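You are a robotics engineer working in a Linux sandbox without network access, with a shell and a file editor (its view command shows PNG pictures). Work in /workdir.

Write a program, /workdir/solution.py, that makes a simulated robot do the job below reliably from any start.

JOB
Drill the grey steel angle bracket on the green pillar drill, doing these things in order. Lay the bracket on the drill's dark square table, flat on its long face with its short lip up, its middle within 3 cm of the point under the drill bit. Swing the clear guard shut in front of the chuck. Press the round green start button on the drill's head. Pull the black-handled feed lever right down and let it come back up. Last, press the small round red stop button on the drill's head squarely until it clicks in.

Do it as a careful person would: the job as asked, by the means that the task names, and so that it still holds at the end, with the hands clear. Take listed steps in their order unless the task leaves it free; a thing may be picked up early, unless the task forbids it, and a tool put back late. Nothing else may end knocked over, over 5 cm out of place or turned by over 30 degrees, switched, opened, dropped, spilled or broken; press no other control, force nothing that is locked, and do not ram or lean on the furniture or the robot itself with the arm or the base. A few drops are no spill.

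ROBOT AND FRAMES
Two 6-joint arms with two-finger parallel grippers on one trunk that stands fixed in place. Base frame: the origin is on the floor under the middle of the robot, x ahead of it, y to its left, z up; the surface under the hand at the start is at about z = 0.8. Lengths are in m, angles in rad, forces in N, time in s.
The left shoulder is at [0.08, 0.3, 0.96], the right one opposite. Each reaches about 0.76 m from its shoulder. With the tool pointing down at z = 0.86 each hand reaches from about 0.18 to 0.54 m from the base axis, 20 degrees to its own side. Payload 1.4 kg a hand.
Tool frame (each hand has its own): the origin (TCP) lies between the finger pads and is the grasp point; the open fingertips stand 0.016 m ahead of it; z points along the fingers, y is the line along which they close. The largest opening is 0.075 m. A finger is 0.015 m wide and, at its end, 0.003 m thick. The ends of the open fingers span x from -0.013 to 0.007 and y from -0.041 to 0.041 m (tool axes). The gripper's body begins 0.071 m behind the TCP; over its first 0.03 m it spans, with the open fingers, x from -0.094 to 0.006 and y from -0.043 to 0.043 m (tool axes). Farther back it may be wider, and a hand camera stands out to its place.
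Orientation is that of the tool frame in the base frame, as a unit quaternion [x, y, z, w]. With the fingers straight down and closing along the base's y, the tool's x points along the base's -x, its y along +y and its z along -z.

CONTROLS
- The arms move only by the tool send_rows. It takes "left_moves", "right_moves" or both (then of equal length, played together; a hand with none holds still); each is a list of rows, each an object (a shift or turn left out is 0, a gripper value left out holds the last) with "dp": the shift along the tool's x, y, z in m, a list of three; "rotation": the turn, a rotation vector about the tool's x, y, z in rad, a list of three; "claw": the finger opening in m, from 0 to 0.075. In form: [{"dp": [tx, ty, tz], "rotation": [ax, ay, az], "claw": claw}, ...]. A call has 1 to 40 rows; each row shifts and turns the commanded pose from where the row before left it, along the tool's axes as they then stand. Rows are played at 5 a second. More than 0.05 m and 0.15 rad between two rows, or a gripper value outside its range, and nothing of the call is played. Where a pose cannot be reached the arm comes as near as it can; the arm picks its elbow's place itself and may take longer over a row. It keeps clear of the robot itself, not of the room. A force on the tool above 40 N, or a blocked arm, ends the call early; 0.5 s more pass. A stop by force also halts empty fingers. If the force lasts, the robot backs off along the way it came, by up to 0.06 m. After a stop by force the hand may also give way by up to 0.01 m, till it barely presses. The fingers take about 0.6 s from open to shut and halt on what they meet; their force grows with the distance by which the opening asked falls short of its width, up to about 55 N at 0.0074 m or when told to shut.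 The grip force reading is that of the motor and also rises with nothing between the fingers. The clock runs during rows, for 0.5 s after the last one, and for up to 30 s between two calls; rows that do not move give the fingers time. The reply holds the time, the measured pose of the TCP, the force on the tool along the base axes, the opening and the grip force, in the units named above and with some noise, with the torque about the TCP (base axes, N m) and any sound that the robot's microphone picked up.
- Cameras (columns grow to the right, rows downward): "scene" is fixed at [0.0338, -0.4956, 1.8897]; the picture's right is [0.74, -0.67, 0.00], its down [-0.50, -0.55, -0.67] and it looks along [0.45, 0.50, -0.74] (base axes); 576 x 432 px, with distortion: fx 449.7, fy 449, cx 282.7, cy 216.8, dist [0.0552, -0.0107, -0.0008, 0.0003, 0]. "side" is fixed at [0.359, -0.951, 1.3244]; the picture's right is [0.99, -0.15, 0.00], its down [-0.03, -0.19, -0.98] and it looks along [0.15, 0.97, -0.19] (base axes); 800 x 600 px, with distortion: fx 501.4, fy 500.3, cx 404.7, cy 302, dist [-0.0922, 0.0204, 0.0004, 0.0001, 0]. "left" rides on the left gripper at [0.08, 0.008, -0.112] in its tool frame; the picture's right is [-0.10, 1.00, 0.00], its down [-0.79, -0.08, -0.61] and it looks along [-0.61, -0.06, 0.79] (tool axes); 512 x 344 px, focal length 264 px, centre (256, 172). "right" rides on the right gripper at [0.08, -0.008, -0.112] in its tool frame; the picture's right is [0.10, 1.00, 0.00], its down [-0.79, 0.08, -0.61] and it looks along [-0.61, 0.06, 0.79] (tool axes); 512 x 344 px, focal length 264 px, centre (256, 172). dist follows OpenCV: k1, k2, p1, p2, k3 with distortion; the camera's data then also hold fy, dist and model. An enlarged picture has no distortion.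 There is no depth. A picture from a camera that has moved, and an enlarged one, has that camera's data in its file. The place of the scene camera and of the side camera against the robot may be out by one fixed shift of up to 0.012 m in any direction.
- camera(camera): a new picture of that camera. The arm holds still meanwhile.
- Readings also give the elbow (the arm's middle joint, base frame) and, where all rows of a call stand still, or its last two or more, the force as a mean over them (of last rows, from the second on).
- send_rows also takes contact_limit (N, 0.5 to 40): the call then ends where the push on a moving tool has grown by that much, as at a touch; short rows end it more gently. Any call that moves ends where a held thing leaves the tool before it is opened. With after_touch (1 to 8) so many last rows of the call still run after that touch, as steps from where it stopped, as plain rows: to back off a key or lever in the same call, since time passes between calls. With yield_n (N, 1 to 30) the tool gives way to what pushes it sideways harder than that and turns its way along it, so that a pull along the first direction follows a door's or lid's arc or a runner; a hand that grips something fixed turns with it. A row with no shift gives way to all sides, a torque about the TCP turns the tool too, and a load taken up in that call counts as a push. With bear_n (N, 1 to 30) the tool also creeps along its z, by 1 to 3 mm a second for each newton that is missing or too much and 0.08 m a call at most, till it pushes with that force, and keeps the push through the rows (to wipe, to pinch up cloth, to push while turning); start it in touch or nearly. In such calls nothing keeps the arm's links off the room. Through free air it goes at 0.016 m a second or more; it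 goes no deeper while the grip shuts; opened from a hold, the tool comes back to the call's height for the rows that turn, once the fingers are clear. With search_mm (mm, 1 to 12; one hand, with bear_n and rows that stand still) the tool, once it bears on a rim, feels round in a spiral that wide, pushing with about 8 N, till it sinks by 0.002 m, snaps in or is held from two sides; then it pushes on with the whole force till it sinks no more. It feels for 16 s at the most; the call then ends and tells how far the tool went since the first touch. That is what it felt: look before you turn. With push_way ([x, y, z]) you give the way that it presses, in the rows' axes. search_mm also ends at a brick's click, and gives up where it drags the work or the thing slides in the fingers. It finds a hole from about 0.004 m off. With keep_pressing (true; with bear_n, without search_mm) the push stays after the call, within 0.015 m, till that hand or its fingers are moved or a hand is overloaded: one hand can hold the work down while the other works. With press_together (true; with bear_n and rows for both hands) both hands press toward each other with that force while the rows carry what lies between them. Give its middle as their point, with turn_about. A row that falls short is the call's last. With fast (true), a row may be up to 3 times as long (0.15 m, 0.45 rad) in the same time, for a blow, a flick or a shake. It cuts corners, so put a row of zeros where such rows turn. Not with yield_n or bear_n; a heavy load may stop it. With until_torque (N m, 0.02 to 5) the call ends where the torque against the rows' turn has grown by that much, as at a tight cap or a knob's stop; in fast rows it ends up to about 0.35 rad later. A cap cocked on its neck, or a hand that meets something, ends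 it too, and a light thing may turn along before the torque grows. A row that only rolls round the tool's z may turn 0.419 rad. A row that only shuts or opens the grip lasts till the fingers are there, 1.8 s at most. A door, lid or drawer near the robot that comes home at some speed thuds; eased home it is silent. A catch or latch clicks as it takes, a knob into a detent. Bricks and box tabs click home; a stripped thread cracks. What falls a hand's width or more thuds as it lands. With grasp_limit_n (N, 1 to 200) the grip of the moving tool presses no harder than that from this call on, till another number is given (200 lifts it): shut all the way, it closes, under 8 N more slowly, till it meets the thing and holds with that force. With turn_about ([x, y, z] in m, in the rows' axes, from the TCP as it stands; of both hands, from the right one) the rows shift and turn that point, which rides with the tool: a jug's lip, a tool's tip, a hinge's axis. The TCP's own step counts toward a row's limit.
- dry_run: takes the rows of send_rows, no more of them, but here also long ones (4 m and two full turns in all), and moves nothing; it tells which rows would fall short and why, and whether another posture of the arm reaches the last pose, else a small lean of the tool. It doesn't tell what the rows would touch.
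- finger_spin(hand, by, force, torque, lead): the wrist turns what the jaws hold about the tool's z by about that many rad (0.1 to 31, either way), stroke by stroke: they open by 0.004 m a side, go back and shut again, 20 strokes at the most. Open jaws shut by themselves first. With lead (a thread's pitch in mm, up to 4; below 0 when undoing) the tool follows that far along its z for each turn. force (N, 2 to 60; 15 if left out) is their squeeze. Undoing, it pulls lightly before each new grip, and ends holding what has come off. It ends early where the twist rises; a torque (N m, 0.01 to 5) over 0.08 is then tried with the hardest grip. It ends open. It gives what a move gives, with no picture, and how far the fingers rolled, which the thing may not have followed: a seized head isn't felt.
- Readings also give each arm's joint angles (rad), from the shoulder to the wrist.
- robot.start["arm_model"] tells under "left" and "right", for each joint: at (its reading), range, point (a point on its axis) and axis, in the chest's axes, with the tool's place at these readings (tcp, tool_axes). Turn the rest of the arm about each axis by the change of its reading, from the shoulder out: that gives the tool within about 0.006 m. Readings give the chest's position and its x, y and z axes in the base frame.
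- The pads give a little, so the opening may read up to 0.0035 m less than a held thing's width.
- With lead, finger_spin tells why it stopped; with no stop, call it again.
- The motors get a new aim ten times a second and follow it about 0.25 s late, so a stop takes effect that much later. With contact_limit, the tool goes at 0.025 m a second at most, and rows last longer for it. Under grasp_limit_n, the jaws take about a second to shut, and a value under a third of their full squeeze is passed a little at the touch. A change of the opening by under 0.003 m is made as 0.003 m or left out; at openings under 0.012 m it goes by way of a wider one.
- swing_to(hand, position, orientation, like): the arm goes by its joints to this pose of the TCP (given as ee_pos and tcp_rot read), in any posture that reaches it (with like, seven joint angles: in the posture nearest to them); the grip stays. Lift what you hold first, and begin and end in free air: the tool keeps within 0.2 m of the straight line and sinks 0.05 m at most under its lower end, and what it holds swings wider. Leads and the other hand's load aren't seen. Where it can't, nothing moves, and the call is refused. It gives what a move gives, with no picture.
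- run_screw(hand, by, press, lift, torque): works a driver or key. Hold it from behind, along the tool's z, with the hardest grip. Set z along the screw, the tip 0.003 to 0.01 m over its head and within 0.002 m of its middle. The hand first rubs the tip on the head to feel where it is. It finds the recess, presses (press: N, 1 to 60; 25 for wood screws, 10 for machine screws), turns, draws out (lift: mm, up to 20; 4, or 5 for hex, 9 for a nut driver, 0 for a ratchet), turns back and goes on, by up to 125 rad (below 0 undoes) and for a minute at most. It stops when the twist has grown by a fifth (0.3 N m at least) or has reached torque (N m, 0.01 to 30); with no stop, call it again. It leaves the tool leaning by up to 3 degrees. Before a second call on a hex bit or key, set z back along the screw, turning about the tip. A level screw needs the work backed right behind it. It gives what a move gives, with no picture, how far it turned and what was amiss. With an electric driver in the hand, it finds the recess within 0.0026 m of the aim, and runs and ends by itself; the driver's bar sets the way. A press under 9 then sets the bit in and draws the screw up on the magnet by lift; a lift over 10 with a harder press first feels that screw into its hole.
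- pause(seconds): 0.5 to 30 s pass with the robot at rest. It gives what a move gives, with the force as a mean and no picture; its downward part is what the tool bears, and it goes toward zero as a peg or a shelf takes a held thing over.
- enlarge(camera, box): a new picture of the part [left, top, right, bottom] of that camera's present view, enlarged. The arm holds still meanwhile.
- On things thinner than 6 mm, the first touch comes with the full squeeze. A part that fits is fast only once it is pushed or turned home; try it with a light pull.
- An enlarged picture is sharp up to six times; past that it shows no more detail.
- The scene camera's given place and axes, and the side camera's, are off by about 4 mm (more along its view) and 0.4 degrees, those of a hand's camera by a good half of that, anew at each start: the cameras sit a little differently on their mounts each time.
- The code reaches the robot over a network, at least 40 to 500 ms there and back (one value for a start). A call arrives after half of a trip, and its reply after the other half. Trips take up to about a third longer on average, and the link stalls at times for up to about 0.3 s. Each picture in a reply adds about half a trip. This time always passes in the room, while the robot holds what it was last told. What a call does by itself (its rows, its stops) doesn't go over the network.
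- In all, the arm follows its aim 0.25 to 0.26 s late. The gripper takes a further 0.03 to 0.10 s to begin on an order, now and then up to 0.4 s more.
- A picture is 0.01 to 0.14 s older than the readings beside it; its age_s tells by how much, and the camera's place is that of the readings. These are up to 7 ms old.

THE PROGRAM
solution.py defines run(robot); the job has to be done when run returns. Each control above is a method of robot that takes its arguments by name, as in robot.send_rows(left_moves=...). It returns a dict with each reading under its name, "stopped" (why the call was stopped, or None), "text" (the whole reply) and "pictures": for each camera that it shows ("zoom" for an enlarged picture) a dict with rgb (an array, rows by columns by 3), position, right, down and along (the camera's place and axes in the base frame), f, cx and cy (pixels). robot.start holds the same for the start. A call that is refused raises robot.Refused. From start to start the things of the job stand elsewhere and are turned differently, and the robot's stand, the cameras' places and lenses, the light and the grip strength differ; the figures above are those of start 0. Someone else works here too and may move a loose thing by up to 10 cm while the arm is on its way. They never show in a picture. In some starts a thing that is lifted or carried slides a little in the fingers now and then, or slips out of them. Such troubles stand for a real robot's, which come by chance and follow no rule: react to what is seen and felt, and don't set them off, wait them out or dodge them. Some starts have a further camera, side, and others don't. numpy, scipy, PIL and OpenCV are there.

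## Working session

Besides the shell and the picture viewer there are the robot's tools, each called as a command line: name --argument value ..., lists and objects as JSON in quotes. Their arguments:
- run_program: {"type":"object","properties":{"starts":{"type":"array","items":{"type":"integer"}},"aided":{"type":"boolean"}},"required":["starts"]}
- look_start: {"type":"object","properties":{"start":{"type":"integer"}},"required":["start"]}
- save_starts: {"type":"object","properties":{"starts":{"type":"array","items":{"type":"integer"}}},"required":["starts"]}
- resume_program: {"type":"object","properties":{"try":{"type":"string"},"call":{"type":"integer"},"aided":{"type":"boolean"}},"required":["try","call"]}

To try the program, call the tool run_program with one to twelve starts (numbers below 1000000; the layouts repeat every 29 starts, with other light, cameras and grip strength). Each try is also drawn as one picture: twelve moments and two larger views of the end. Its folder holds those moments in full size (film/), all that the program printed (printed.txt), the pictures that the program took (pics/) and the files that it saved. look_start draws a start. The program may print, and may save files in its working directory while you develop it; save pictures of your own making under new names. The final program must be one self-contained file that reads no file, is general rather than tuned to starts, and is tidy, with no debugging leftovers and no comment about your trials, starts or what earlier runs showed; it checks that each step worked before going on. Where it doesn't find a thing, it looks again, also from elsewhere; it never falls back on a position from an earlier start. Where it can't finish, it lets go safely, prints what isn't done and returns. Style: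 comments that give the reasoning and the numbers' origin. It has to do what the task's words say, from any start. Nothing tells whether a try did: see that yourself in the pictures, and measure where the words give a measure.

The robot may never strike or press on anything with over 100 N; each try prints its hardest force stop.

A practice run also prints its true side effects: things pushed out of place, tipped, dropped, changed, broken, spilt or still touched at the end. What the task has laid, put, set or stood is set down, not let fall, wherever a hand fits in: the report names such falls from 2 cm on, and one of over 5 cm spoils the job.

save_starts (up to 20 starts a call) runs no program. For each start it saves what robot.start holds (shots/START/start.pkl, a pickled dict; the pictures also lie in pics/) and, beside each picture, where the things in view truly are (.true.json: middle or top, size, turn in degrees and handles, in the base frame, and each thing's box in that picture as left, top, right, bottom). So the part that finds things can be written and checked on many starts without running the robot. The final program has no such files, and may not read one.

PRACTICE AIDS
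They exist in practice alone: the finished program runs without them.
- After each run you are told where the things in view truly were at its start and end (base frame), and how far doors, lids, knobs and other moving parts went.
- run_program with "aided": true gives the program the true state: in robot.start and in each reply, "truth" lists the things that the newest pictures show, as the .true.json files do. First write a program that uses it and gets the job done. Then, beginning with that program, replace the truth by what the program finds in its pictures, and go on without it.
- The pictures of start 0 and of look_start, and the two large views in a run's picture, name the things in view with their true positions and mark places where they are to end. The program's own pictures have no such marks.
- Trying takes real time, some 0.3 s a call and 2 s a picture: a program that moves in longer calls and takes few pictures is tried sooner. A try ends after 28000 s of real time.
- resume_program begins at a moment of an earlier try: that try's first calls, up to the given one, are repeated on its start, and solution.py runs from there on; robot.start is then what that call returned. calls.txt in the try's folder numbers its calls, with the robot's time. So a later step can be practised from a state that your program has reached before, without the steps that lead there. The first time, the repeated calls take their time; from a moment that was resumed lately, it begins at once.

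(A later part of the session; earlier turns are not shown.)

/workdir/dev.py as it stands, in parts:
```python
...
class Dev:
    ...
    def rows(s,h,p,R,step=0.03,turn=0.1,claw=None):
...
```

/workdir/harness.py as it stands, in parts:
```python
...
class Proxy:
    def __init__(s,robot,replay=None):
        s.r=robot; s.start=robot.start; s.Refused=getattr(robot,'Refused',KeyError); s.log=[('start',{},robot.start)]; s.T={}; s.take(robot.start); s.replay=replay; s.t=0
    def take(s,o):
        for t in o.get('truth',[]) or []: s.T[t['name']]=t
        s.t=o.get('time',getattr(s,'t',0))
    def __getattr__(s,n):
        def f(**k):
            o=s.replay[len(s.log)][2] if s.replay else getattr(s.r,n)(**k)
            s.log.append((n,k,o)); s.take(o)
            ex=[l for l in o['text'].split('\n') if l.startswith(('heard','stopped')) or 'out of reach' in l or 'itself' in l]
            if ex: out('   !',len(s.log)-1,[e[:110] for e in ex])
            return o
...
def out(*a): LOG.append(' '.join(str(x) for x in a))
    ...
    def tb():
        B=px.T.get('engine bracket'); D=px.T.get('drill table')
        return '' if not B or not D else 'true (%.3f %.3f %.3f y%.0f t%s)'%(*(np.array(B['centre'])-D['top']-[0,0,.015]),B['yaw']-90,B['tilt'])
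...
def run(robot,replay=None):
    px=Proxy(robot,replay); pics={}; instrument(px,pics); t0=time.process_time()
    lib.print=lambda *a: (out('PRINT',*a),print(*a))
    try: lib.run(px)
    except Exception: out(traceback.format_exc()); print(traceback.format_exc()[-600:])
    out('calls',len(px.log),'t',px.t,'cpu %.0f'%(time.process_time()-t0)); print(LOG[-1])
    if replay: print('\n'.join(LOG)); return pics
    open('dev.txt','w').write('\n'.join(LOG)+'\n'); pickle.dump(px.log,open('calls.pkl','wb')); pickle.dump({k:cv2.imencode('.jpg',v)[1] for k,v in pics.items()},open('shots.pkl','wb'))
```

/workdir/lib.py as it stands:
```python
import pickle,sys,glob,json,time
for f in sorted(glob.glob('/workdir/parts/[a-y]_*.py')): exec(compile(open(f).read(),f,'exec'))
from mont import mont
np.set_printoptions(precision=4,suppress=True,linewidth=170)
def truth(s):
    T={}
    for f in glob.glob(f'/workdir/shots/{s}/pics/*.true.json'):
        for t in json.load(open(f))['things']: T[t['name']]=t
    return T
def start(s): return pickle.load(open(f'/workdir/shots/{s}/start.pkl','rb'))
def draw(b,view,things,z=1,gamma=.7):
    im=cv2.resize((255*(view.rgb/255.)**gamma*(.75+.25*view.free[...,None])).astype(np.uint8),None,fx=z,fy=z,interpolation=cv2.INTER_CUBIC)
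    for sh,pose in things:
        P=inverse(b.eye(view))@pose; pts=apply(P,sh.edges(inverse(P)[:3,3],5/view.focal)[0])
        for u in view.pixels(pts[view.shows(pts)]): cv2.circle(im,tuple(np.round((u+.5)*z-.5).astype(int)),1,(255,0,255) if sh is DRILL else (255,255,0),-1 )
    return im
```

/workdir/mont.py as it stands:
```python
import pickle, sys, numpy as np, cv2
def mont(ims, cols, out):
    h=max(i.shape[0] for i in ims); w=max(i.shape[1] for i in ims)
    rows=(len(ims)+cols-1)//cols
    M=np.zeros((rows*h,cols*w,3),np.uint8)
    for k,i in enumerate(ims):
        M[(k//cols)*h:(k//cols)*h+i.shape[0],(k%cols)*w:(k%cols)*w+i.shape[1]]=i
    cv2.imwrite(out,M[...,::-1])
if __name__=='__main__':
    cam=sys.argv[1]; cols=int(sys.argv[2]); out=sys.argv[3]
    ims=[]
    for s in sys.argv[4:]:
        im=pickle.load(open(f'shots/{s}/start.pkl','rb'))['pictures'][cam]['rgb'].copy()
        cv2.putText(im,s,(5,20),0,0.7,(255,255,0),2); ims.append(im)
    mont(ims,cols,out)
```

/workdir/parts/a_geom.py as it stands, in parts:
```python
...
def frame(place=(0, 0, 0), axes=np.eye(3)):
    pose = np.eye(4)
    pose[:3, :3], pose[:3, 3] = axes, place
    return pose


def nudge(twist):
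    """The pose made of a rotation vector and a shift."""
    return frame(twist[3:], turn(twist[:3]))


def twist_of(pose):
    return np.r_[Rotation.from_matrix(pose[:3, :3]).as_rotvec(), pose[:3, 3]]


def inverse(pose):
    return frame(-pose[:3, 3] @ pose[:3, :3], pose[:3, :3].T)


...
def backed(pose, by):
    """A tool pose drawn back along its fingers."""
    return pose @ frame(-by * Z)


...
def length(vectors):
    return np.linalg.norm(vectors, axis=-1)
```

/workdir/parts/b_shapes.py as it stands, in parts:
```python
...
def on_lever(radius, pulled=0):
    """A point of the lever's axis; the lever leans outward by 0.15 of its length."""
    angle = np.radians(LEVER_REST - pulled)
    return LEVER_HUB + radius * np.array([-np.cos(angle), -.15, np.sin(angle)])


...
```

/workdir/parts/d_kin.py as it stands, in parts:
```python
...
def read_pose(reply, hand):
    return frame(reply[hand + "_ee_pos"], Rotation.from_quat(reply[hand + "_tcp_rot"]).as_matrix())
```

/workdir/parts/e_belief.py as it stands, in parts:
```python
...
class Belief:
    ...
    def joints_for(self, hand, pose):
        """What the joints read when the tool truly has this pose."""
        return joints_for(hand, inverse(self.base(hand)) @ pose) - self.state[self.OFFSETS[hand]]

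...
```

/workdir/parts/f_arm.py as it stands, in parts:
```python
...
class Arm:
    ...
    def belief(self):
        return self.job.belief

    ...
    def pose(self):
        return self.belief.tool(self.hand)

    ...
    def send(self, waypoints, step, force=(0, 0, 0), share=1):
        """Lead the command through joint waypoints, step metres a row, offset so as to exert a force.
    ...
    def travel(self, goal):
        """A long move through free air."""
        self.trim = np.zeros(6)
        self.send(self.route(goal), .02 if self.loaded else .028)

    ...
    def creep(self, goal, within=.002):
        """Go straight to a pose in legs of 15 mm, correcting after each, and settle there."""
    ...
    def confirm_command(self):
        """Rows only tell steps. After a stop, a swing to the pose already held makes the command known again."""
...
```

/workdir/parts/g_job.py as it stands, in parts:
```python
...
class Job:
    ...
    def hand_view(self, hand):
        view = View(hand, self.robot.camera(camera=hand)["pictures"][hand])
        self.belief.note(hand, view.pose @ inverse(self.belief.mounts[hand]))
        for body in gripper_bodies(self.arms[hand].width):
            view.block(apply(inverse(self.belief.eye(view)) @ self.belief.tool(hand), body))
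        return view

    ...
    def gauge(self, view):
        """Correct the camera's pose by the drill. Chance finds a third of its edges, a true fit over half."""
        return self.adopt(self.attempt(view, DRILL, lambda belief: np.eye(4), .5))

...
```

run_program --starts '[6]' --aided true

```text
start 6: the program ran to its end; ended at 107 s after 57 calls; force stops 0; side effects: drill feed is still touched; picture: runs/010_start6/film.png
truly, at the start (base frame, m): engine bracket middle [0.569, -0.295, 0.815], turned 90.0 degrees; drill table top [0.65, -0.05, 0.92], turned -90.0 degrees; chuck guard middle [0.633, 0.067, 1.076], turned to 90.0 degrees (shut 0.0, open 100.0); pillar drill start button middle [0.576, -0.022, 1.25], slid to -0.0 (shut 0.0, open 0.004); drill feed lever middle [0.591, -0.139, 1.305], turned to -0.0 degrees (shut 0.0, open 100.0); pillar drill stop button middle [0.576, -0.078, 1.25], slid to -0.0 (shut 0.0, open 0.004); wire wheel start button middle [0.581, -0.66, 0.86], slid to -0.0 (shut 0.0, open 0.004); wire wheel stop button middle [0.581, -0.715, 0.86], slid to -0.0 (shut 0.0, open 0.004); pressed parts bin middle [0.67, 0.52, 0.84], turned -90.0 degrees; eccentric shaft middle [0.474, -0.97, 0.842], turned 90.0 degrees
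truly, at the end (base frame, m): engine bracket middle [0.569, -0.295, 0.815], turned 90.0 degrees; drill table top [0.65, -0.05, 0.92], turned -90.0 degrees; chuck guard middle [0.614, -0.036, 1.076], turned to -0.0 degrees (shut 0.0, open 100.0); pillar drill start button middle [0.576, -0.022, 1.25], slid to -0.0 (shut 0.0, open 0.004); drill feed lever middle [0.554, -0.139, 1.223], turned to 45.4 degrees (shut 0.0, open 100.0); pillar drill stop button middle [0.576, -0.078, 1.25], slid to -0.0 (shut 0.0, open 0.004); drill quill middle [0.65, -0.05, 1.106], slid to 0.0363 (shut 0.0, open 0.08); drill chuck middle [0.65, -0.05, 1.033], turned to 112617.4 degrees (shut 0.0, open 360.0)
truly, parts that move: chuck guard turns from 0 (shut) to 100 (open) degrees: 90 at the start, -0 to 90 on the way, -0 at the end; pillar drill start button slides from 0 (shut) to 4 (open) mm: -0 at the start, -0 to 3.7 on the way, -0 at the end; drill feed lever turns from 0 (shut) to 100 (open) degrees: -0 at the start, -0 to 46 on the way, 45.4 at the end; pillar drill stop button slides from 0 (shut) to 4 (open) mm: -0 at the start, -0 to -0 on the way, -0 at the end; wire wheel start button slides from 0 (shut) to 4 (open) mm: -0 at the start, -0 to -0 on the way, -0 at the end; wire wheel stop button slides from 0 (shut) to 4 (open) mm: -0 at the start, -0 to -0 on the way, -0 at the end; drill chuck turns from 0 (shut) to 360 (open) degrees: 0 at the start, 0 to 112617 on the way, 112617 at the end; drill quill slides from 0 (shut) to 80 (open) mm: -0 at the start, -0 to 36.8 on the way, 36.3 at the end
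rows + [{}])
    ~~~~~~~~~^^^^^^^^^^^^^
  File "/workdir/parts/f_arm.py", line 143, in play
    self.take_in(self.job.robot.send_rows(**{self.hand + "_moves": rows[first:first + 40]}, **options))
    ~~~~~~~~~~~~^^^^^^^^^^^^^^^^^^^^^^^^^^^^^^^^^^^^^^^^^^^^^^^^^^^^^^^^^^^^^^^^^^^^^^^^^^^^^^^^^^^^^^^
  File "/workdir/parts/f_arm.py", line 139, in take_in
    raise Trouble("the %s hand was stopped: %s" % (self.hand, reply["stopped"]))
lib.Trouble: the right hand was stopped: stopped in row 5 (right hand): the arm was blocked (hand on something outside); the commanded pose is now the measured one

calls 58 t 107.0 cpu 6
```

```bash
cd /workdir && cat > lg.sh <<'E'
#!/bin/sh
sed 's/-0\./-./g; s/ 0\./ ./g; s/\[0\./[./g; s/  */ /g' runs/$1/dev.txt | cut -c1-170
E
chmod +x lg.sh; ./lg.sh 010_start6 | sed -n '/pull_lever/,$p' | tail -n +10
```

```text
Traceback (most recent call last):
 File "/workdir/harness.py", line 68, in run
 try: lib.run(px)
 ~~~~~~~^^^^
 File "solution.py", line 4, in go
 j=lib.Job(robot); j.find_drill(); j.shut_guard(); j.switch(True); j.pull_lever(); j.switch(False); j.finish()
 ~~~~~~~~~~~~^^
 File "/workdir/harness.py", line 29, in g
 r=f(self,*a,**k)
 File "/workdir/parts/g_job.py", line 574, in pull_lever
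 move(ahead, force)
 ~~~~^^^^^^^^^^^^^^
 File "/workdir/parts/g_job.py", line 548, in move
 arm.move(holding(axes, pulled), step, force=force * way / length(way))
 ~~~~~~~~^^^^^^^^^^^^^^^^^^^^^^^^^^^^^^^^^^^^^^^^^^^^^^^^^^^^^^^^^^^^^^
 File "/workdir/harness.py", line 29, in g
 r=f(self,*a,**k)
 File "/workdir/parts/f_arm.py", line 173, in move
 self.send([self.belief.joints_for(self.hand, pose)], step, **load)
 ~~~~~~~~~^^^^^^^^^^^^^^^^^^^^^^^^^^^^^^^^^^^^^^^^^^^^^^^^^^^^^^^^^
 File "/workdir/parts/f_arm.py", line 167, in send
 self.play(rows + [{}])
 ~~~~~~~~~^^^^^^^^^^^^^
 File "/workdir/parts/f_arm.py", line 143, in play
 self.take_in(self.job.robot.send_rows(**{self.hand + "_moves": rows[first:first + 40]}, **options))
 ~~~~~~~~~~~~^^^^^^^^^^^^^^^^^^^^^^^^^^^^^^^^^^^^^^^^^^^^^^^^^^^^^^^^^^^^^^^^^^^^^^^^^^^^^^^^^^^^^^^
 File "/workdir/parts/f_arm.py", line 139, in take_in
 raise Trouble("the %s hand was stopped: %s" % (self.hand, reply["stopped"]))
lib.Trouble: the right hand was stopped: stopped in row 5 (right hand): the arm was blocked (hand on something outside); the commanded pose is now the measured one

calls 58 t 107.0 cpu 6
```

```bash
cd /workdir && cat > t3.py <<'E'
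from lib import *
import sys
def track(run,lo,hi):
    L=pickle.load(open(f'runs/{run}/calls.pkl','rb')); cmd={h:read_pose(L[0][2],h) for h in HANDS}; last=dict(cmd); t=0
    for i,(n,k,o) in enumerate(L):
        if n=='swing_to': cmd[k['hand']]=frame(k['position'],Rotation.from_quat(k['orientation']).as_matrix())
        if n!='send_rows': continue
        h=[x for x in k if x.endswith('_moves')][0][:-6]; rows=k[h+'_moves']; c0=cmd[h]
        if o['stopped']: rows=rows[:int(o['stopped'].split()[3])]
        for r in rows: cmd[h]=cmd[h]@nudge(np.r_[r.get('rotation',[0,0,0]),r.get('dp',[0,0,0])])
        m=read_pose(o,h); e=twist_of(inverse(m)@cmd[h])
        if lo<=i<=hi: print(i,len(k[h+'_moves']),'dt%.1f'%(o['time']-t),'err %.3f %.3f'%(length(e[3:]),length(e[:3])),'dq',(joints_for(h,cmd[h])-joints_for(h,m)).round(2),'cmdmove %.3f moved %.3f'%(length((cmd[h]-c0)[:3,3]),length((m-last[h])[:3,3])),o[h+'_force'],(o['stopped'] or '')[:18])
        last[h]=m; t=o['time']
        if o['stopped']: cmd[h]=m
track('010_start6',52,58); track('009_start6',107,122); track('009_start6',149,152); track('009_start6',168,173)
E
python3 t3.py
```

```text
52 6 dt1.9 err 0.028 0.094 dq [ 0.   -0.    0.02  0.07 -0.01  0.01] cmdmove 0.053 moved 0.031 [5.0, 0.6, 5.9] 
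53 5 dt1.7 err 0.038 0.124 dq [ 0.01  0.    0.03  0.09 -0.02  0.02] cmdmove 0.037 moved 0.029 [4.0, -0.1, 5.7] 
54 5 dt1.7 err 0.047 0.147 dq [ 0.    0.01  0.03  0.1  -0.02  0.03] cmdmove 0.038 moved 0.030 [4.6, 0.0, 6.3] 
55 5 dt1.7 err 0.058 0.186 dq [ 0.    0.02  0.04  0.14 -0.02  0.03] cmdmove 0.038 moved 0.027 [3.5, -0.2, 6.4] 
56 5 dt1.7 err 0.073 0.231 dq [-0.    0.03  0.05  0.16 -0.02  0.03] cmdmove 0.038 moved 0.023 [3.9, 2.4, 6.5] 
57 5 dt2.7 err 0.114 0.370 dq [-0.01  0.04  0.06  0.27 -0.01  0.04] cmdmove 0.038 moved 0.003 [3.0, 1.4, 1.5] stopped in row 5 (
107 5 dt1.7 err 0.039 0.127 dq [ 0.01  0.01  0.03  0.09 -0.02  0.03] cmdmove 0.037 moved 0.029 [5.8, 0.2, 6.2] 
108 5 dt1.7 err 0.048 0.156 dq [ 0.    0.02  0.02  0.12 -0.02  0.04] cmdmove 0.038 moved 0.031 [3.6, 0.4, 7.2] 
109 5 dt1.8 err 0.060 0.195 dq [ 0.    0.02  0.03  0.15 -0.02  0.04] cmdmove 0.038 moved 0.025 [4.0, 1.2, 6.4] 
110 5 dt2.2 err 0.076 0.246 dq [ 0.    0.03  0.04  0.18 -0.02  0.04] cmdmove 0.039 moved 0.022 [1.6, 1.6, 7.2] 
111 5 dt1.7 err 0.083 0.258 dq [-0.    0.04  0.05  0.17 -0.02  0.03] cmdmove 0.039 moved 0.032 [0.7, 2.3, 8.6] 
112 4 dt1.5 err 0.084 0.255 dq [-0.01  0.05  0.05  0.16 -0.01  0.03] cmdmove 0.031 moved 0.030 [-2.6, 2.3, 7.2] 
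113 4 dt1.5 err 0.079 0.247 dq [-0.01  0.05  0.04  0.16 -0.01  0.02] cmdmove 0.029 moved 0.034 [-4.5, 2.2, 7.5] 
114 2 dt1.1 err 0.077 0.242 dq [-0.01  0.05  0.03  0.16 -0.01  0.01] cmdmove 0.010 moved 0.011 [-3.8, 2.4, 7.6] 
115 2 dt1.1 err 0.081 0.243 dq [-0.02  0.07  0.03  0.15 -0.01  0.01] cmdmove 0.010 moved 0.003 [-14.4, -0.3, 8.1] 
116 3 dt1.3 err 0.092 0.285 dq [-0.02  0.08  0.02  0.18 -0.01  0.  ] cmdmove 0.012 moved 0.001 [-17.7, -1.0, 7.8] 
117 3 dt1.3 err 0.103 0.321 dq [-0.02  0.09  0.02  0.21 -0.02  0.  ] cmdmove 0.014 moved 0.003 [-18.2, -0.7, 9.3] 
118 2 dt1.1 err 0.110 0.347 dq [-0.03  0.09  0.03  0.22 -0.01 -0.  ] cmdmove 0.012 moved 0.004 [-19.8, -2.1, 9.2] 
119 2 dt1.1 err 0.118 0.378 dq [-0.02  0.09  0.03  0.25 -0.03 -0.01] cmdmove 0.010 moved 0.005 [-19.8, -1.4, 8.5] 
120 2 dt1.0 err 0.126 0.402 dq [-0.03  0.1   0.03  0.27 -0.03 -0.01] cmdmove 0.009 moved 0.003 [-20.0, -1.5, 10.4] 
121 2 dt1.1 err 0.134 0.432 dq [-0.03  0.1   0.03  0.29 -0.03 -0.01] cmdmove 0.011 moved 0.004 [-20.1, -0.9, 9.7] 
122 2 dt1.6 err 0.159 0.532 dq [-0.03  0.12  0.02  0.38 -0.05 -0.02] cmdmove 0.009 moved 0.015 [-9.5, -2.9, 0.2] stopped in row 2 (
149 2 dt1.1 err 0.133 0.423 dq [-0.03  0.1   0.03  0.28 -0.02 -0.01] cmdmove 0.011 moved 0.003 [-19.7, -1.2, 10.4] 
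150 2 dt1.2 err 0.140 0.448 dq [-0.03  0.1   0.04  0.3  -0.03 -0.01] cmdmove 0.010 moved 0.004 [-21.1, -2.0, 9.5] 
151 2 dt1.1 err 0.148 0.467 dq [-0.04  0.12  0.04  0.3  -0.03 -0.01] cmdmove 0.009 moved 0.001 [-24.4, -2.3, 10.6] 
152 2 dt1.6 err 0.176 0.582 dq [-0.04  0.14  0.02  0.41 -0.05 -0.02] cmdmove 0.011 moved 0.018 [-10.4, -2.8, 0.4] stopped in row 2 (
168 5 dt1.7 err 0.060 0.194 dq [ 0.    0.01  0.04  0.14 -0.01  0.04] cmdmove 0.039 moved 0.026 [4.2, 1.7, 6.9] 
169 5 dt2.0 err 0.075 0.236 dq [-0.    0.03  0.05  0.17 -0.01  0.04] cmdmove 0.039 moved 0.024 [3.4, 1.6, 7.6] 
170 5 dt1.7 err 0.084 0.270 dq [-0.    0.04  0.05  0.19 -0.01  0.04] cmdmove 0.038 moved 0.028 [2.2, 2.0, 7.2] 
171 4 dt1.5 err 0.090 0.281 dq [-0.01  0.05  0.05  0.19 -0.01  0.03] cmdmove 0.033 moved 0.028 [-0.1, 2.5, 8.0] 
172 4 dt2.0 err 0.103 0.325 dq [-0.02  0.07  0.04  0.21  0.01  0.01] cmdmove 0.029 moved 0.016 [-6.9, -0.9, 1.1] stopped in row 4 (
```

```bash
cd /workdir && python3 - <<'E'
s=open('harness.py').read()
s=s.replace("s.r=robot; s.start=robot.start;","s.r=robot; s.start=replay[0][2] if replay else robot.start;").replace("s.log=[('start',{},robot.start)]; s.T={}; s.take(robot.start)","s.log=[('start',{},s.start)]; s.T={}; s.take(s.start)")
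s=s.replace("o=s.replay[len(s.log)][2] if s.replay else getattr(s.r,n)(**k)","""if s.replay and len(s.log)<len(s.replay):
                assert s.replay[len(s.log)][0]==n,(len(s.log),n); o=s.replay[len(s.log)][2]
            else: o=getattr(s.r,n)(**k)""")
s=s.replace("if replay: print(","if robot is None: print(")
s=s.replace("out(traceback.format_exc()); print(traceback.format_exc()[-600:])","tb=[l for l in traceback.format_exc().split('\\n') if l.startswith('  File') and 'harness' not in l]; tb=[l.split('/')[-1] for l in tb]+[traceback.format_exc().split('\\n')[-2][:200]]; out(*tb); print(tb[-3:])")
s+='''
def resume(runname,n):
    return lambda robot: run(robot,pickle.load(open(f'/workdir/runs/{runname}/calls.pkl','rb'))[:n+1])
'''
open('harness.py','w').write(s)
E
sed -n '103,106p' runs/009_start6/calls.txt | cut -c1-150; ./lg.sh 010_start6 | grep -A3 pull_lever | head -4
cat > solution.py <<'E'
import sys; sys.path.insert(0,'/workdir')
import harness, lib
from lib import *
from harness import out
def pull(self):
    radius=.175; hand='right'; axes=aim(10,100)
    def holding(axes, pulled): return frame(on_lever(radius, pulled), axes)
    arm = self.use(hand); arm.grip(.06); arm.travel(backed(holding(axes, 0), .075)); self.gauge(self.hand_view(hand)); arm.creep(holding(axes, 0))
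    px=self.robot
    def angle():
        x, _, z = arm.pose[:3, 3] - LEVER_HUB
        return LEVER_REST - np.degrees(np.arctan2(z, -x))
    play=arm.play
    def move(pulled,force,step):
        way = on_lever(1, pulled + 1) - on_lever(1, pulled)
        arm.send([self.belief.joints_for(hand,holding(aim(10,p0+(p1-p0)*pulled/100),pulled))], step, force=force * way / length(way))
        return '%.0f/%.0f:%.1f'%(angle(),px.T['drill feed lever']['now'],force)
    for grip,p0,p1,top in ((8,100,100,14),(12,92,112,14),(20,92,112,24)):
        arm.play=play; arm.grip(.06); arm.creep(holding(aim(10,p0), 0))
        arm.grip(0,limit=grip); arm.trim=np.zeros(6); pulled,force=0,2; o=[]
        arm.play=lambda rows,**k: play(rows[:-1],**k)
        try:
            while force<top and len(o)<32:
                ahead=pulled+5; o.append(move(ahead,force,.03)); pulled=angle(); force+=.35*(ahead-pulled)
            for back in np.linspace(pulled,0,10): o.append(move(back,1.5,.03))
        except Trouble as t: o.append(str(t)[:90]); arm.play=play; arm.grip(.06); arm.move(backed(arm.pose,.08),step=.015); arm.confirm_command(); arm.travel(backed(holding(axes, 0), .075))
        print(grip,p0,p1,arm.width,*o)
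    arm.play=play; arm.grip(.06); arm.move(backed(holding(axes, 0), .08), step=.015)
lib.Job.pull_lever=pull
run=harness.resume('009_start6',104)
E
```

```text
103 180.8 s send_rows
104 182.1 s send_rows
105 184.8 s send_rows
106 186.7 s send_rows
#41 t80 pull_lever 
 gauge #44 right q0.68 [ .2 -.1 -.1] [-1. -2. .]
 creep r #50 [ .4 -.7 .2] [ . -.1 .2] trim [-.2 .7 -1. .6 .1 .5]
 push r [-1.8 . -2.4] [2. 1.8 4.3] [-.6 -1. -.6] F [5.0, .6, 5.9] w .0291 lev 9.5 10.1
```

resume_program --try "009_start6" --call 104 --aided true

```text
start 6: the program ran to its end; ended at 330 s after 106 calls; force stops 0; side effects: none; picture: runs/011_start6/film.png
truly, at the start (base frame, m): engine bracket middle [0.569, -0.295, 0.815], turned 90.0 degrees; drill table top [0.65, -0.05, 0.92], turned -90.0 degrees; chuck guard middle [0.633, 0.067, 1.076], turned to 90.0 degrees (shut 0.0, open 100.0); pillar drill start button middle [0.576, -0.022, 1.25], slid to -0.0 (shut 0.0, open 0.004); drill feed lever middle [0.591, -0.139, 1.305], turned to -0.0 degrees (shut 0.0, open 100.0); pillar drill stop button middle [0.576, -0.078, 1.25], slid to -0.0 (shut 0.0, open 0.004); wire wheel start button middle [0.581, -0.66, 0.86], slid to -0.0 (shut 0.0, open 0.004); wire wheel stop button middle [0.581, -0.715, 0.86], slid to -0.0 (shut 0.0, open 0.004); pressed parts bin middle [0.67, 0.52, 0.84], turned -90.0 degrees; eccentric shaft middle [0.474, -0.97, 0.842], turned 90.0 degrees
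truly, at the end (base frame, m): engine bracket middle [0.64, -0.052, 0.935], turned 92.0 degrees; drill table top [0.65, -0.05, 0.92], turned -90.0 degrees; chuck guard middle [0.614, -0.036, 1.076], turned to 0.0 degrees (shut 0.0, open 100.0); pillar drill start button middle [0.576, -0.022, 1.25], slid to -0.0 (shut 0.0, open 0.004); drill feed lever middle [0.591, -0.139, 1.305], turned to -0.0 degrees (shut 0.0, open 100.0); pillar drill stop button middle [0.576, -0.078, 1.25], slid to -0.0 (shut 0.0, open 0.004); wire wheel start button middle [0.581, -0.66, 0.86], slid to -0.0 (shut 0.0, open 0.004)
truly, parts that move: chuck guard turns from 0 (shut) to 100 (open) degrees: 90 at the start, 0 to 90 on the way, 0 at the end; pillar drill start button slides from 0 (shut) to 4 (open) mm: -0 at the start, -0 to 3.6 on the way, -0 at the end; drill feed lever turns from 0 (shut) to 100 (open) degrees: -0 at the start, -0 to 80.1 on the way, -0 at the end; pillar drill stop button slides from 0 (shut) to 4 (open) mm: -0 at the start, -0 to 4 on the way, -0 at the end; wire wheel start button slides from 0 (shut) to 4 (open) mm: -0 at the start, -0 to -0 on the way, -0 at the end; wire wheel stop button slides from 0 (shut) to 4 (open) mm: -0 at the start, -0 to -0 on the way, -0 at the end; drill chuck turns from 0 (shut) to 360 (open) degrees: 0 at the start, 0 to 519795 on the way, 519795 at the end; drill quill slides from 0 (shut) to 80 (open) mm: -0 at the start, -0 to 64 on the way, -0 at the end
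8 100 100 0.0599 4/4:2.0 8/8:2.3 12/12:2.7 16/16:3.1 20/20:3.5 24/24:3.8 28/28:4.1 32/32:4.3 36/36:4.9 40/40:5.1 45/45:5.5 50/49:5.4 54/53:5.4 59/57:5.9 63/60:6.0 the right hand was stopped: stopped in row 1 (right hand): the held thing left the tool; t
12 92 112 0.0599 4/4:2.0 8/8:2.3 12/12:2.8 16/16:3.1 20/20:3.3 24/24:3.7 28/28:4.1 32/32:4.4 36/36:4.8 40/40:5.2 46/45:5.3 50/49:5.3 53/53:5.6 57/56:6.1 61/60:6.4 66/64:6.8 70/69:7.0 74/73:7.3 80/78:7.5 83/80:7.4 85/80:8.0 87/80:9.1 the right hand was stopped: stopped in row 1 (right hand): the held thing left the tool; t
20 92 112 0.0599 4/3:2.0 7/7:2.5 11/11:3.0 15/15:3.4 20/20:3.7 24/25:3.9 29/30:4.0 33/34:4.0 37/38:4.3 41/41:4.6 43/44:5.3 47/47:6.0 50/51:6.6 55/55:7.1 58/58:7.4 62/62:7.8 66/66:8.2 the right hand was stopped: stopped in row 1 (right hand): the arm was blocked (hand on so
calls 211 t 329.9 cpu 11
```

```bash
cd /workdir && wc -l parts/*.py && cat parts/a_geom.py parts/b_shapes.py
```

```text
   78 parts/a_geom.py
  136 parts/b_shapes.py
  104 parts/c_view.py
   57 parts/d_kin.py
  165 parts/e_belief.py
  217 parts/f_arm.py
  610 parts/g_job.py
 1367 total
import copy
import itertools

import cv2
import numpy as np
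from scipy.spatial.transform import Rotation

HANDS = ("right", "left")
X, Y, Z = np.eye(3)


class Trouble(Exception):
    """A step could not be done."""


# ---------------------------------------------------------------- geometry

def turn(vector):
    return cv2.Rodrigues(np.array(vector, float))[0]


def about(axis, degrees):
    return turn(axis * np.radians(degrees))


def frame(place=(0, 0, 0), axes=np.eye(3)):
    pose = np.eye(4)
    pose[:3, :3], pose[:3, 3] = axes, place
    return pose


def nudge(twist):
    """The pose made of a rotation vector and a shift."""
    return frame(twist[3:], turn(twist[:3]))


def twist_of(pose):
    return np.r_[Rotation.from_matrix(pose[:3, :3]).as_rotvec(), pose[:3, 3]]


def inverse(pose):
    return frame(-pose[:3, 3] @ pose[:3, :3], pose[:3, :3].T)


def apply(pose, points):
    return np.asarray(points, float) @ pose[:3, :3].T + pose[:3, 3]


def shifted(pose, by):
    return frame(by) @ pose


def backed(pose, by):
    """A tool pose drawn back along its fingers."""
    return pose @ frame(-by * Z)


def blend(a, b, share):
    """The pose that share of the straight way from a to b."""
    return a @ nudge(share * twist_of(inverse(a) @ b))


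def flat(x, y, z, yaw):
    return frame((x, y, z), about(Z, yaw))


def yaw_of(pose):
    return np.degrees(np.arctan2(pose[1, 0], pose[0, 0]))


def aim(yaw, pitch, roll=0):
    """Tool axes; pitch 0 points the fingers down, pitch 90 ahead."""
    return about(Z, yaw) @ about(Y, 180 - pitch) @ about(Z, roll)


def length(vectors):
    return np.linalg.norm(vectors, axis=-1)


# ---------------------------------------------------------------- shapes

class Shape:
    """Rounded boxes, rods and drawn lines, and the edges that they show to a camera."""

    def __init__(self, boxes=(), rods=(), lines=(), signs=(), solids=()):
        self.boxes = [(np.array(low), np.array(high), r) for low, high, r in boxes]
        self.rods = [(np.array(a), np.array(b), r) for a, b, r in rods]
        self.lines = [pair for line in lines for pair in zip(line, line[1:])]
        self.signs = [pair for sign in signs for pair in zip(sign, sign[1:] + sign[:1])]
        # Solids hide what lies behind them. They are shrunk, so as not to hide their own edges.
        shrunk = [(low + .3 * r + .001, high - .3 * r - .001) for low, high, r in self.boxes]
        shrunk += [(np.add(low, .0005), np.subtract(high, .0005)) for low, high in solids]
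        self.solids = np.reshape(shrunk, (-1, 2, 3))

    def segments(self, eye):
        found = list(self.lines)
        # Signs are on faces that look along -x; at under 7 degrees they are only a streak.
        found += [(a, b) for a, b in self.signs if a[0] - eye[0] > .12 * length(eye - a)]
        for low, high, r in self.boxes:
            for k, si, sj in itertools.product(range(3), (-1, 1), (-1, 1)):
                i, j = (k + 1) % 3, (k + 2) % 3
                a, b = low + r, high - r
                a[i] = b[i] = high[i] - r if si > 0 else low[i] + r
                a[j] = b[j] = high[j] - r if sj > 0 else low[j] + r
                faces_seen = int(si * (eye[i] - a[i]) > r) + int(sj * (eye[j] - a[j]) > r)
                # A rounded edge shows only where it is the outline.
                if faces_seen == 1 or (faces_seen == 2 and r == 0):
                    out = np.zeros(3)
                    out[i], out[j] = a[j] - eye[j], eye[i] - a[i]
                    out *= r * np.sign(out[i] * si + out[j] * sj) / length(out)
                    found.append((a + out, b + out))
        for a, b, r in self.rods:
            out = np.cross(b - a, eye - a)
            out *= r / length(out)
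            found += [(a + out, b + out), (a - out, b - out)]
        return np.array(found)

    def hides(self, points, eye):
        rays = eye - points + 1e-9
        steps = (self.solids[:, :, None] - points) / rays
        enter, leave = steps.min(1).max(2), steps.max(1).min(2)
        return ((enter < leave) & (leave > 0) & (enter < 1)).any(0)

    def edges(self, eye, spacing):
        """Points on the visible edges, about that angle apart, and the edges' directions."""
        ends = self.segments(eye)
        along = ends[:, 1] - ends[:, 0]
        sight = ends.mean(1) - eye
        counts = np.clip(length(np.cross(along, sight)) / length(sight) ** 2 / spacing, 1, 25).astype(int)
        which = np.repeat(np.arange(len(ends)), counts)
        share = (np.arange(len(which)) - (np.cumsum(counts) - counts)[which] + .5) / counts[which]
        points = ends[which, 0] + share[:, None] * along[which]
        seen = ~self.hides(points, eye)
        return points[seen], along[which][seen]


def plate(x, y0, y1, z0, z1):
    return [(x, y0, z0), (x, y1, z0), (x, y1, z1), (x, y0, z1)]


def disc(x, y, z, r):
    return [(x, y + r * np.cos(t), z + r * np.sin(t)) for t in np.arange(12) * np.pi / 6]


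# The drill's frame has its origin on the table under the bit, x toward the column and z up.
# Its dimensions are those of this type of drill, measured by fitting its edges in pictures.
BENCH_Z = -.12
BENCH_FRONT = -.25
TABLE = ((-.100, -.100, -.0175), (.128, .100, 0), 0)
FENCE = ((.030, -.0585, 0), (.0444, .0585, .0105), 0)
FOOT = ((-.141, -.121, BENCH_Z), (.240, .121, -.077), .0126)
HEAD = ((-.065, -.060, .241), (.209, .060, .400), .0136)
COVER = ((-.079, -.075, .381), (.330, .075, .4405), .020)
BUTTONS = [np.array([-.079, y, .330]) for y in (.028, -.028)]
LAMP = np.array([-.072, 0, .270])
LEVER_HUB = np.array([.020, -.072, .300])
LEVER_REST = 47.2       # degrees above level
LEVER_TRAVEL = 100      # degrees from rest to its stop
GUARD_PIVOT = np.array([.025, .056, 0])


def on_lever(radius, pulled=0):
    """A point of the lever's axis; the lever leans outward by 0.15 of its length."""
    angle = np.radians(LEVER_REST - pulled)
    return LEVER_HUB + radius * np.array([-np.cos(angle), -.15, np.sin(angle)])


def on_guard(out, along, z, opened):
    """A point that swings with the guard. The front pane is 0.07 out and reaches 0.106 along."""
    return GUARD_PIVOT + about(Z, -opened) @ (-out, -along, z)


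DRILL = Shape(
    boxes=[TABLE, FENCE, FOOT, HEAD, COVER],
    rods=[((.170, 0, .03), (.170, 0, .24), .028),         # column
          ((0, 0, .19), (0, 0, .24), .020),               # quill
          ((0, 0, .15), (0, 0, .178), .0195),             # chuck
          (on_lever(.11), on_lever(.185), .0135),         # lever's handle
          (on_lever(.03), on_lever(.10), .006)],          # lever's rod
    signs=[plate(-.0817, -.05, .05, .3954, .4261),        # warning label
           plate(-.0656, .0046, .0514, .3002, .3125),     # words under the buttons
           plate(-.0656, -.0514, -.0046, .3002, .3125)] + [disc(*b, .0103) for b in BUTTONS],
    solids=[((.150, -.020, 0), (.190, .020, .24)), ((-.014, -.014, .125), (.014, .014, .24))])

# The bracket's frame has its origin under its middle; the lip is at its +y end.
# It is 0.09 x 0.05 x 0.03 and bent from 8 mm steel, which makes about 0.35 kg.
PROFILE = [(-.045, 0), (.045, 0), (.045, .03), (.037, .03), (.037, .008), (-.045, .008), (-.045, 0)]
BRACKET = Shape(
    lines=[[(x, y, z) for y, z in PROFILE] for x in (-.025, .025)]
    + [[(-.025, y, z), (.025, y, z)] for y, z in PROFILE[1:]],
    solids=[((-.025, -.045, -.002), (.025, .045, .008)), ((-.025, .037, 0), (.025, .045, .03))])
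BRACKET_CORNERS = np.array([(x, y, z) for x in (-.025, .025) for y, z in PROFILE[:-1] + [(0, 0)]])
BRACKET_WEIGHT = 3.4
BRACKET_BALANCE = np.array([0, .008, .007])
LIP_Y = .041
DRAG_SPOT = np.array([0, .006, .008])
FLANGE_SPOTS = [(x, y, .008) for x in (-.016, -.009, .009, .016) for y in (-.035, -.015, .005, .02)]

# A finger's outline as (tool x, distance from its inner face, tool z), measured in the hand's camera.
FINGER = [(.0092, .0204, -.051), (.0068, .0076, -.0136), (.0068, .0017, .0172),
          (.0026, 0, .0154), (-.0081, 0, .0126), (-.040, 0, -.035)]


def fingers(opening):
    return Shape(lines=[[(x, side * (opening / 2 + out), z) for x, out, z in FINGER] for side in (-1, 1)])


def gripper_bodies(opening):
    """Corners of convex bodies that cover the gripper in its own camera's picture."""
    tip = FINGER[1:5] + [(-.026, 0, -.0136)]
    root = [FINGER[1], tip[-1], (.009, .024, -.051), (.009, .026, -.072), (-.06, 0, -.06)]
    bodies = [[(x, side * (opening / 2 + out), z) for x, out, z in part] for side in (-1, 1) for part in (tip, root)]
    return bodies + [list(itertools.product((-.05, .009), (-opening / 2 - .03, opening / 2 + .03), (-.09, -.058)))]
```

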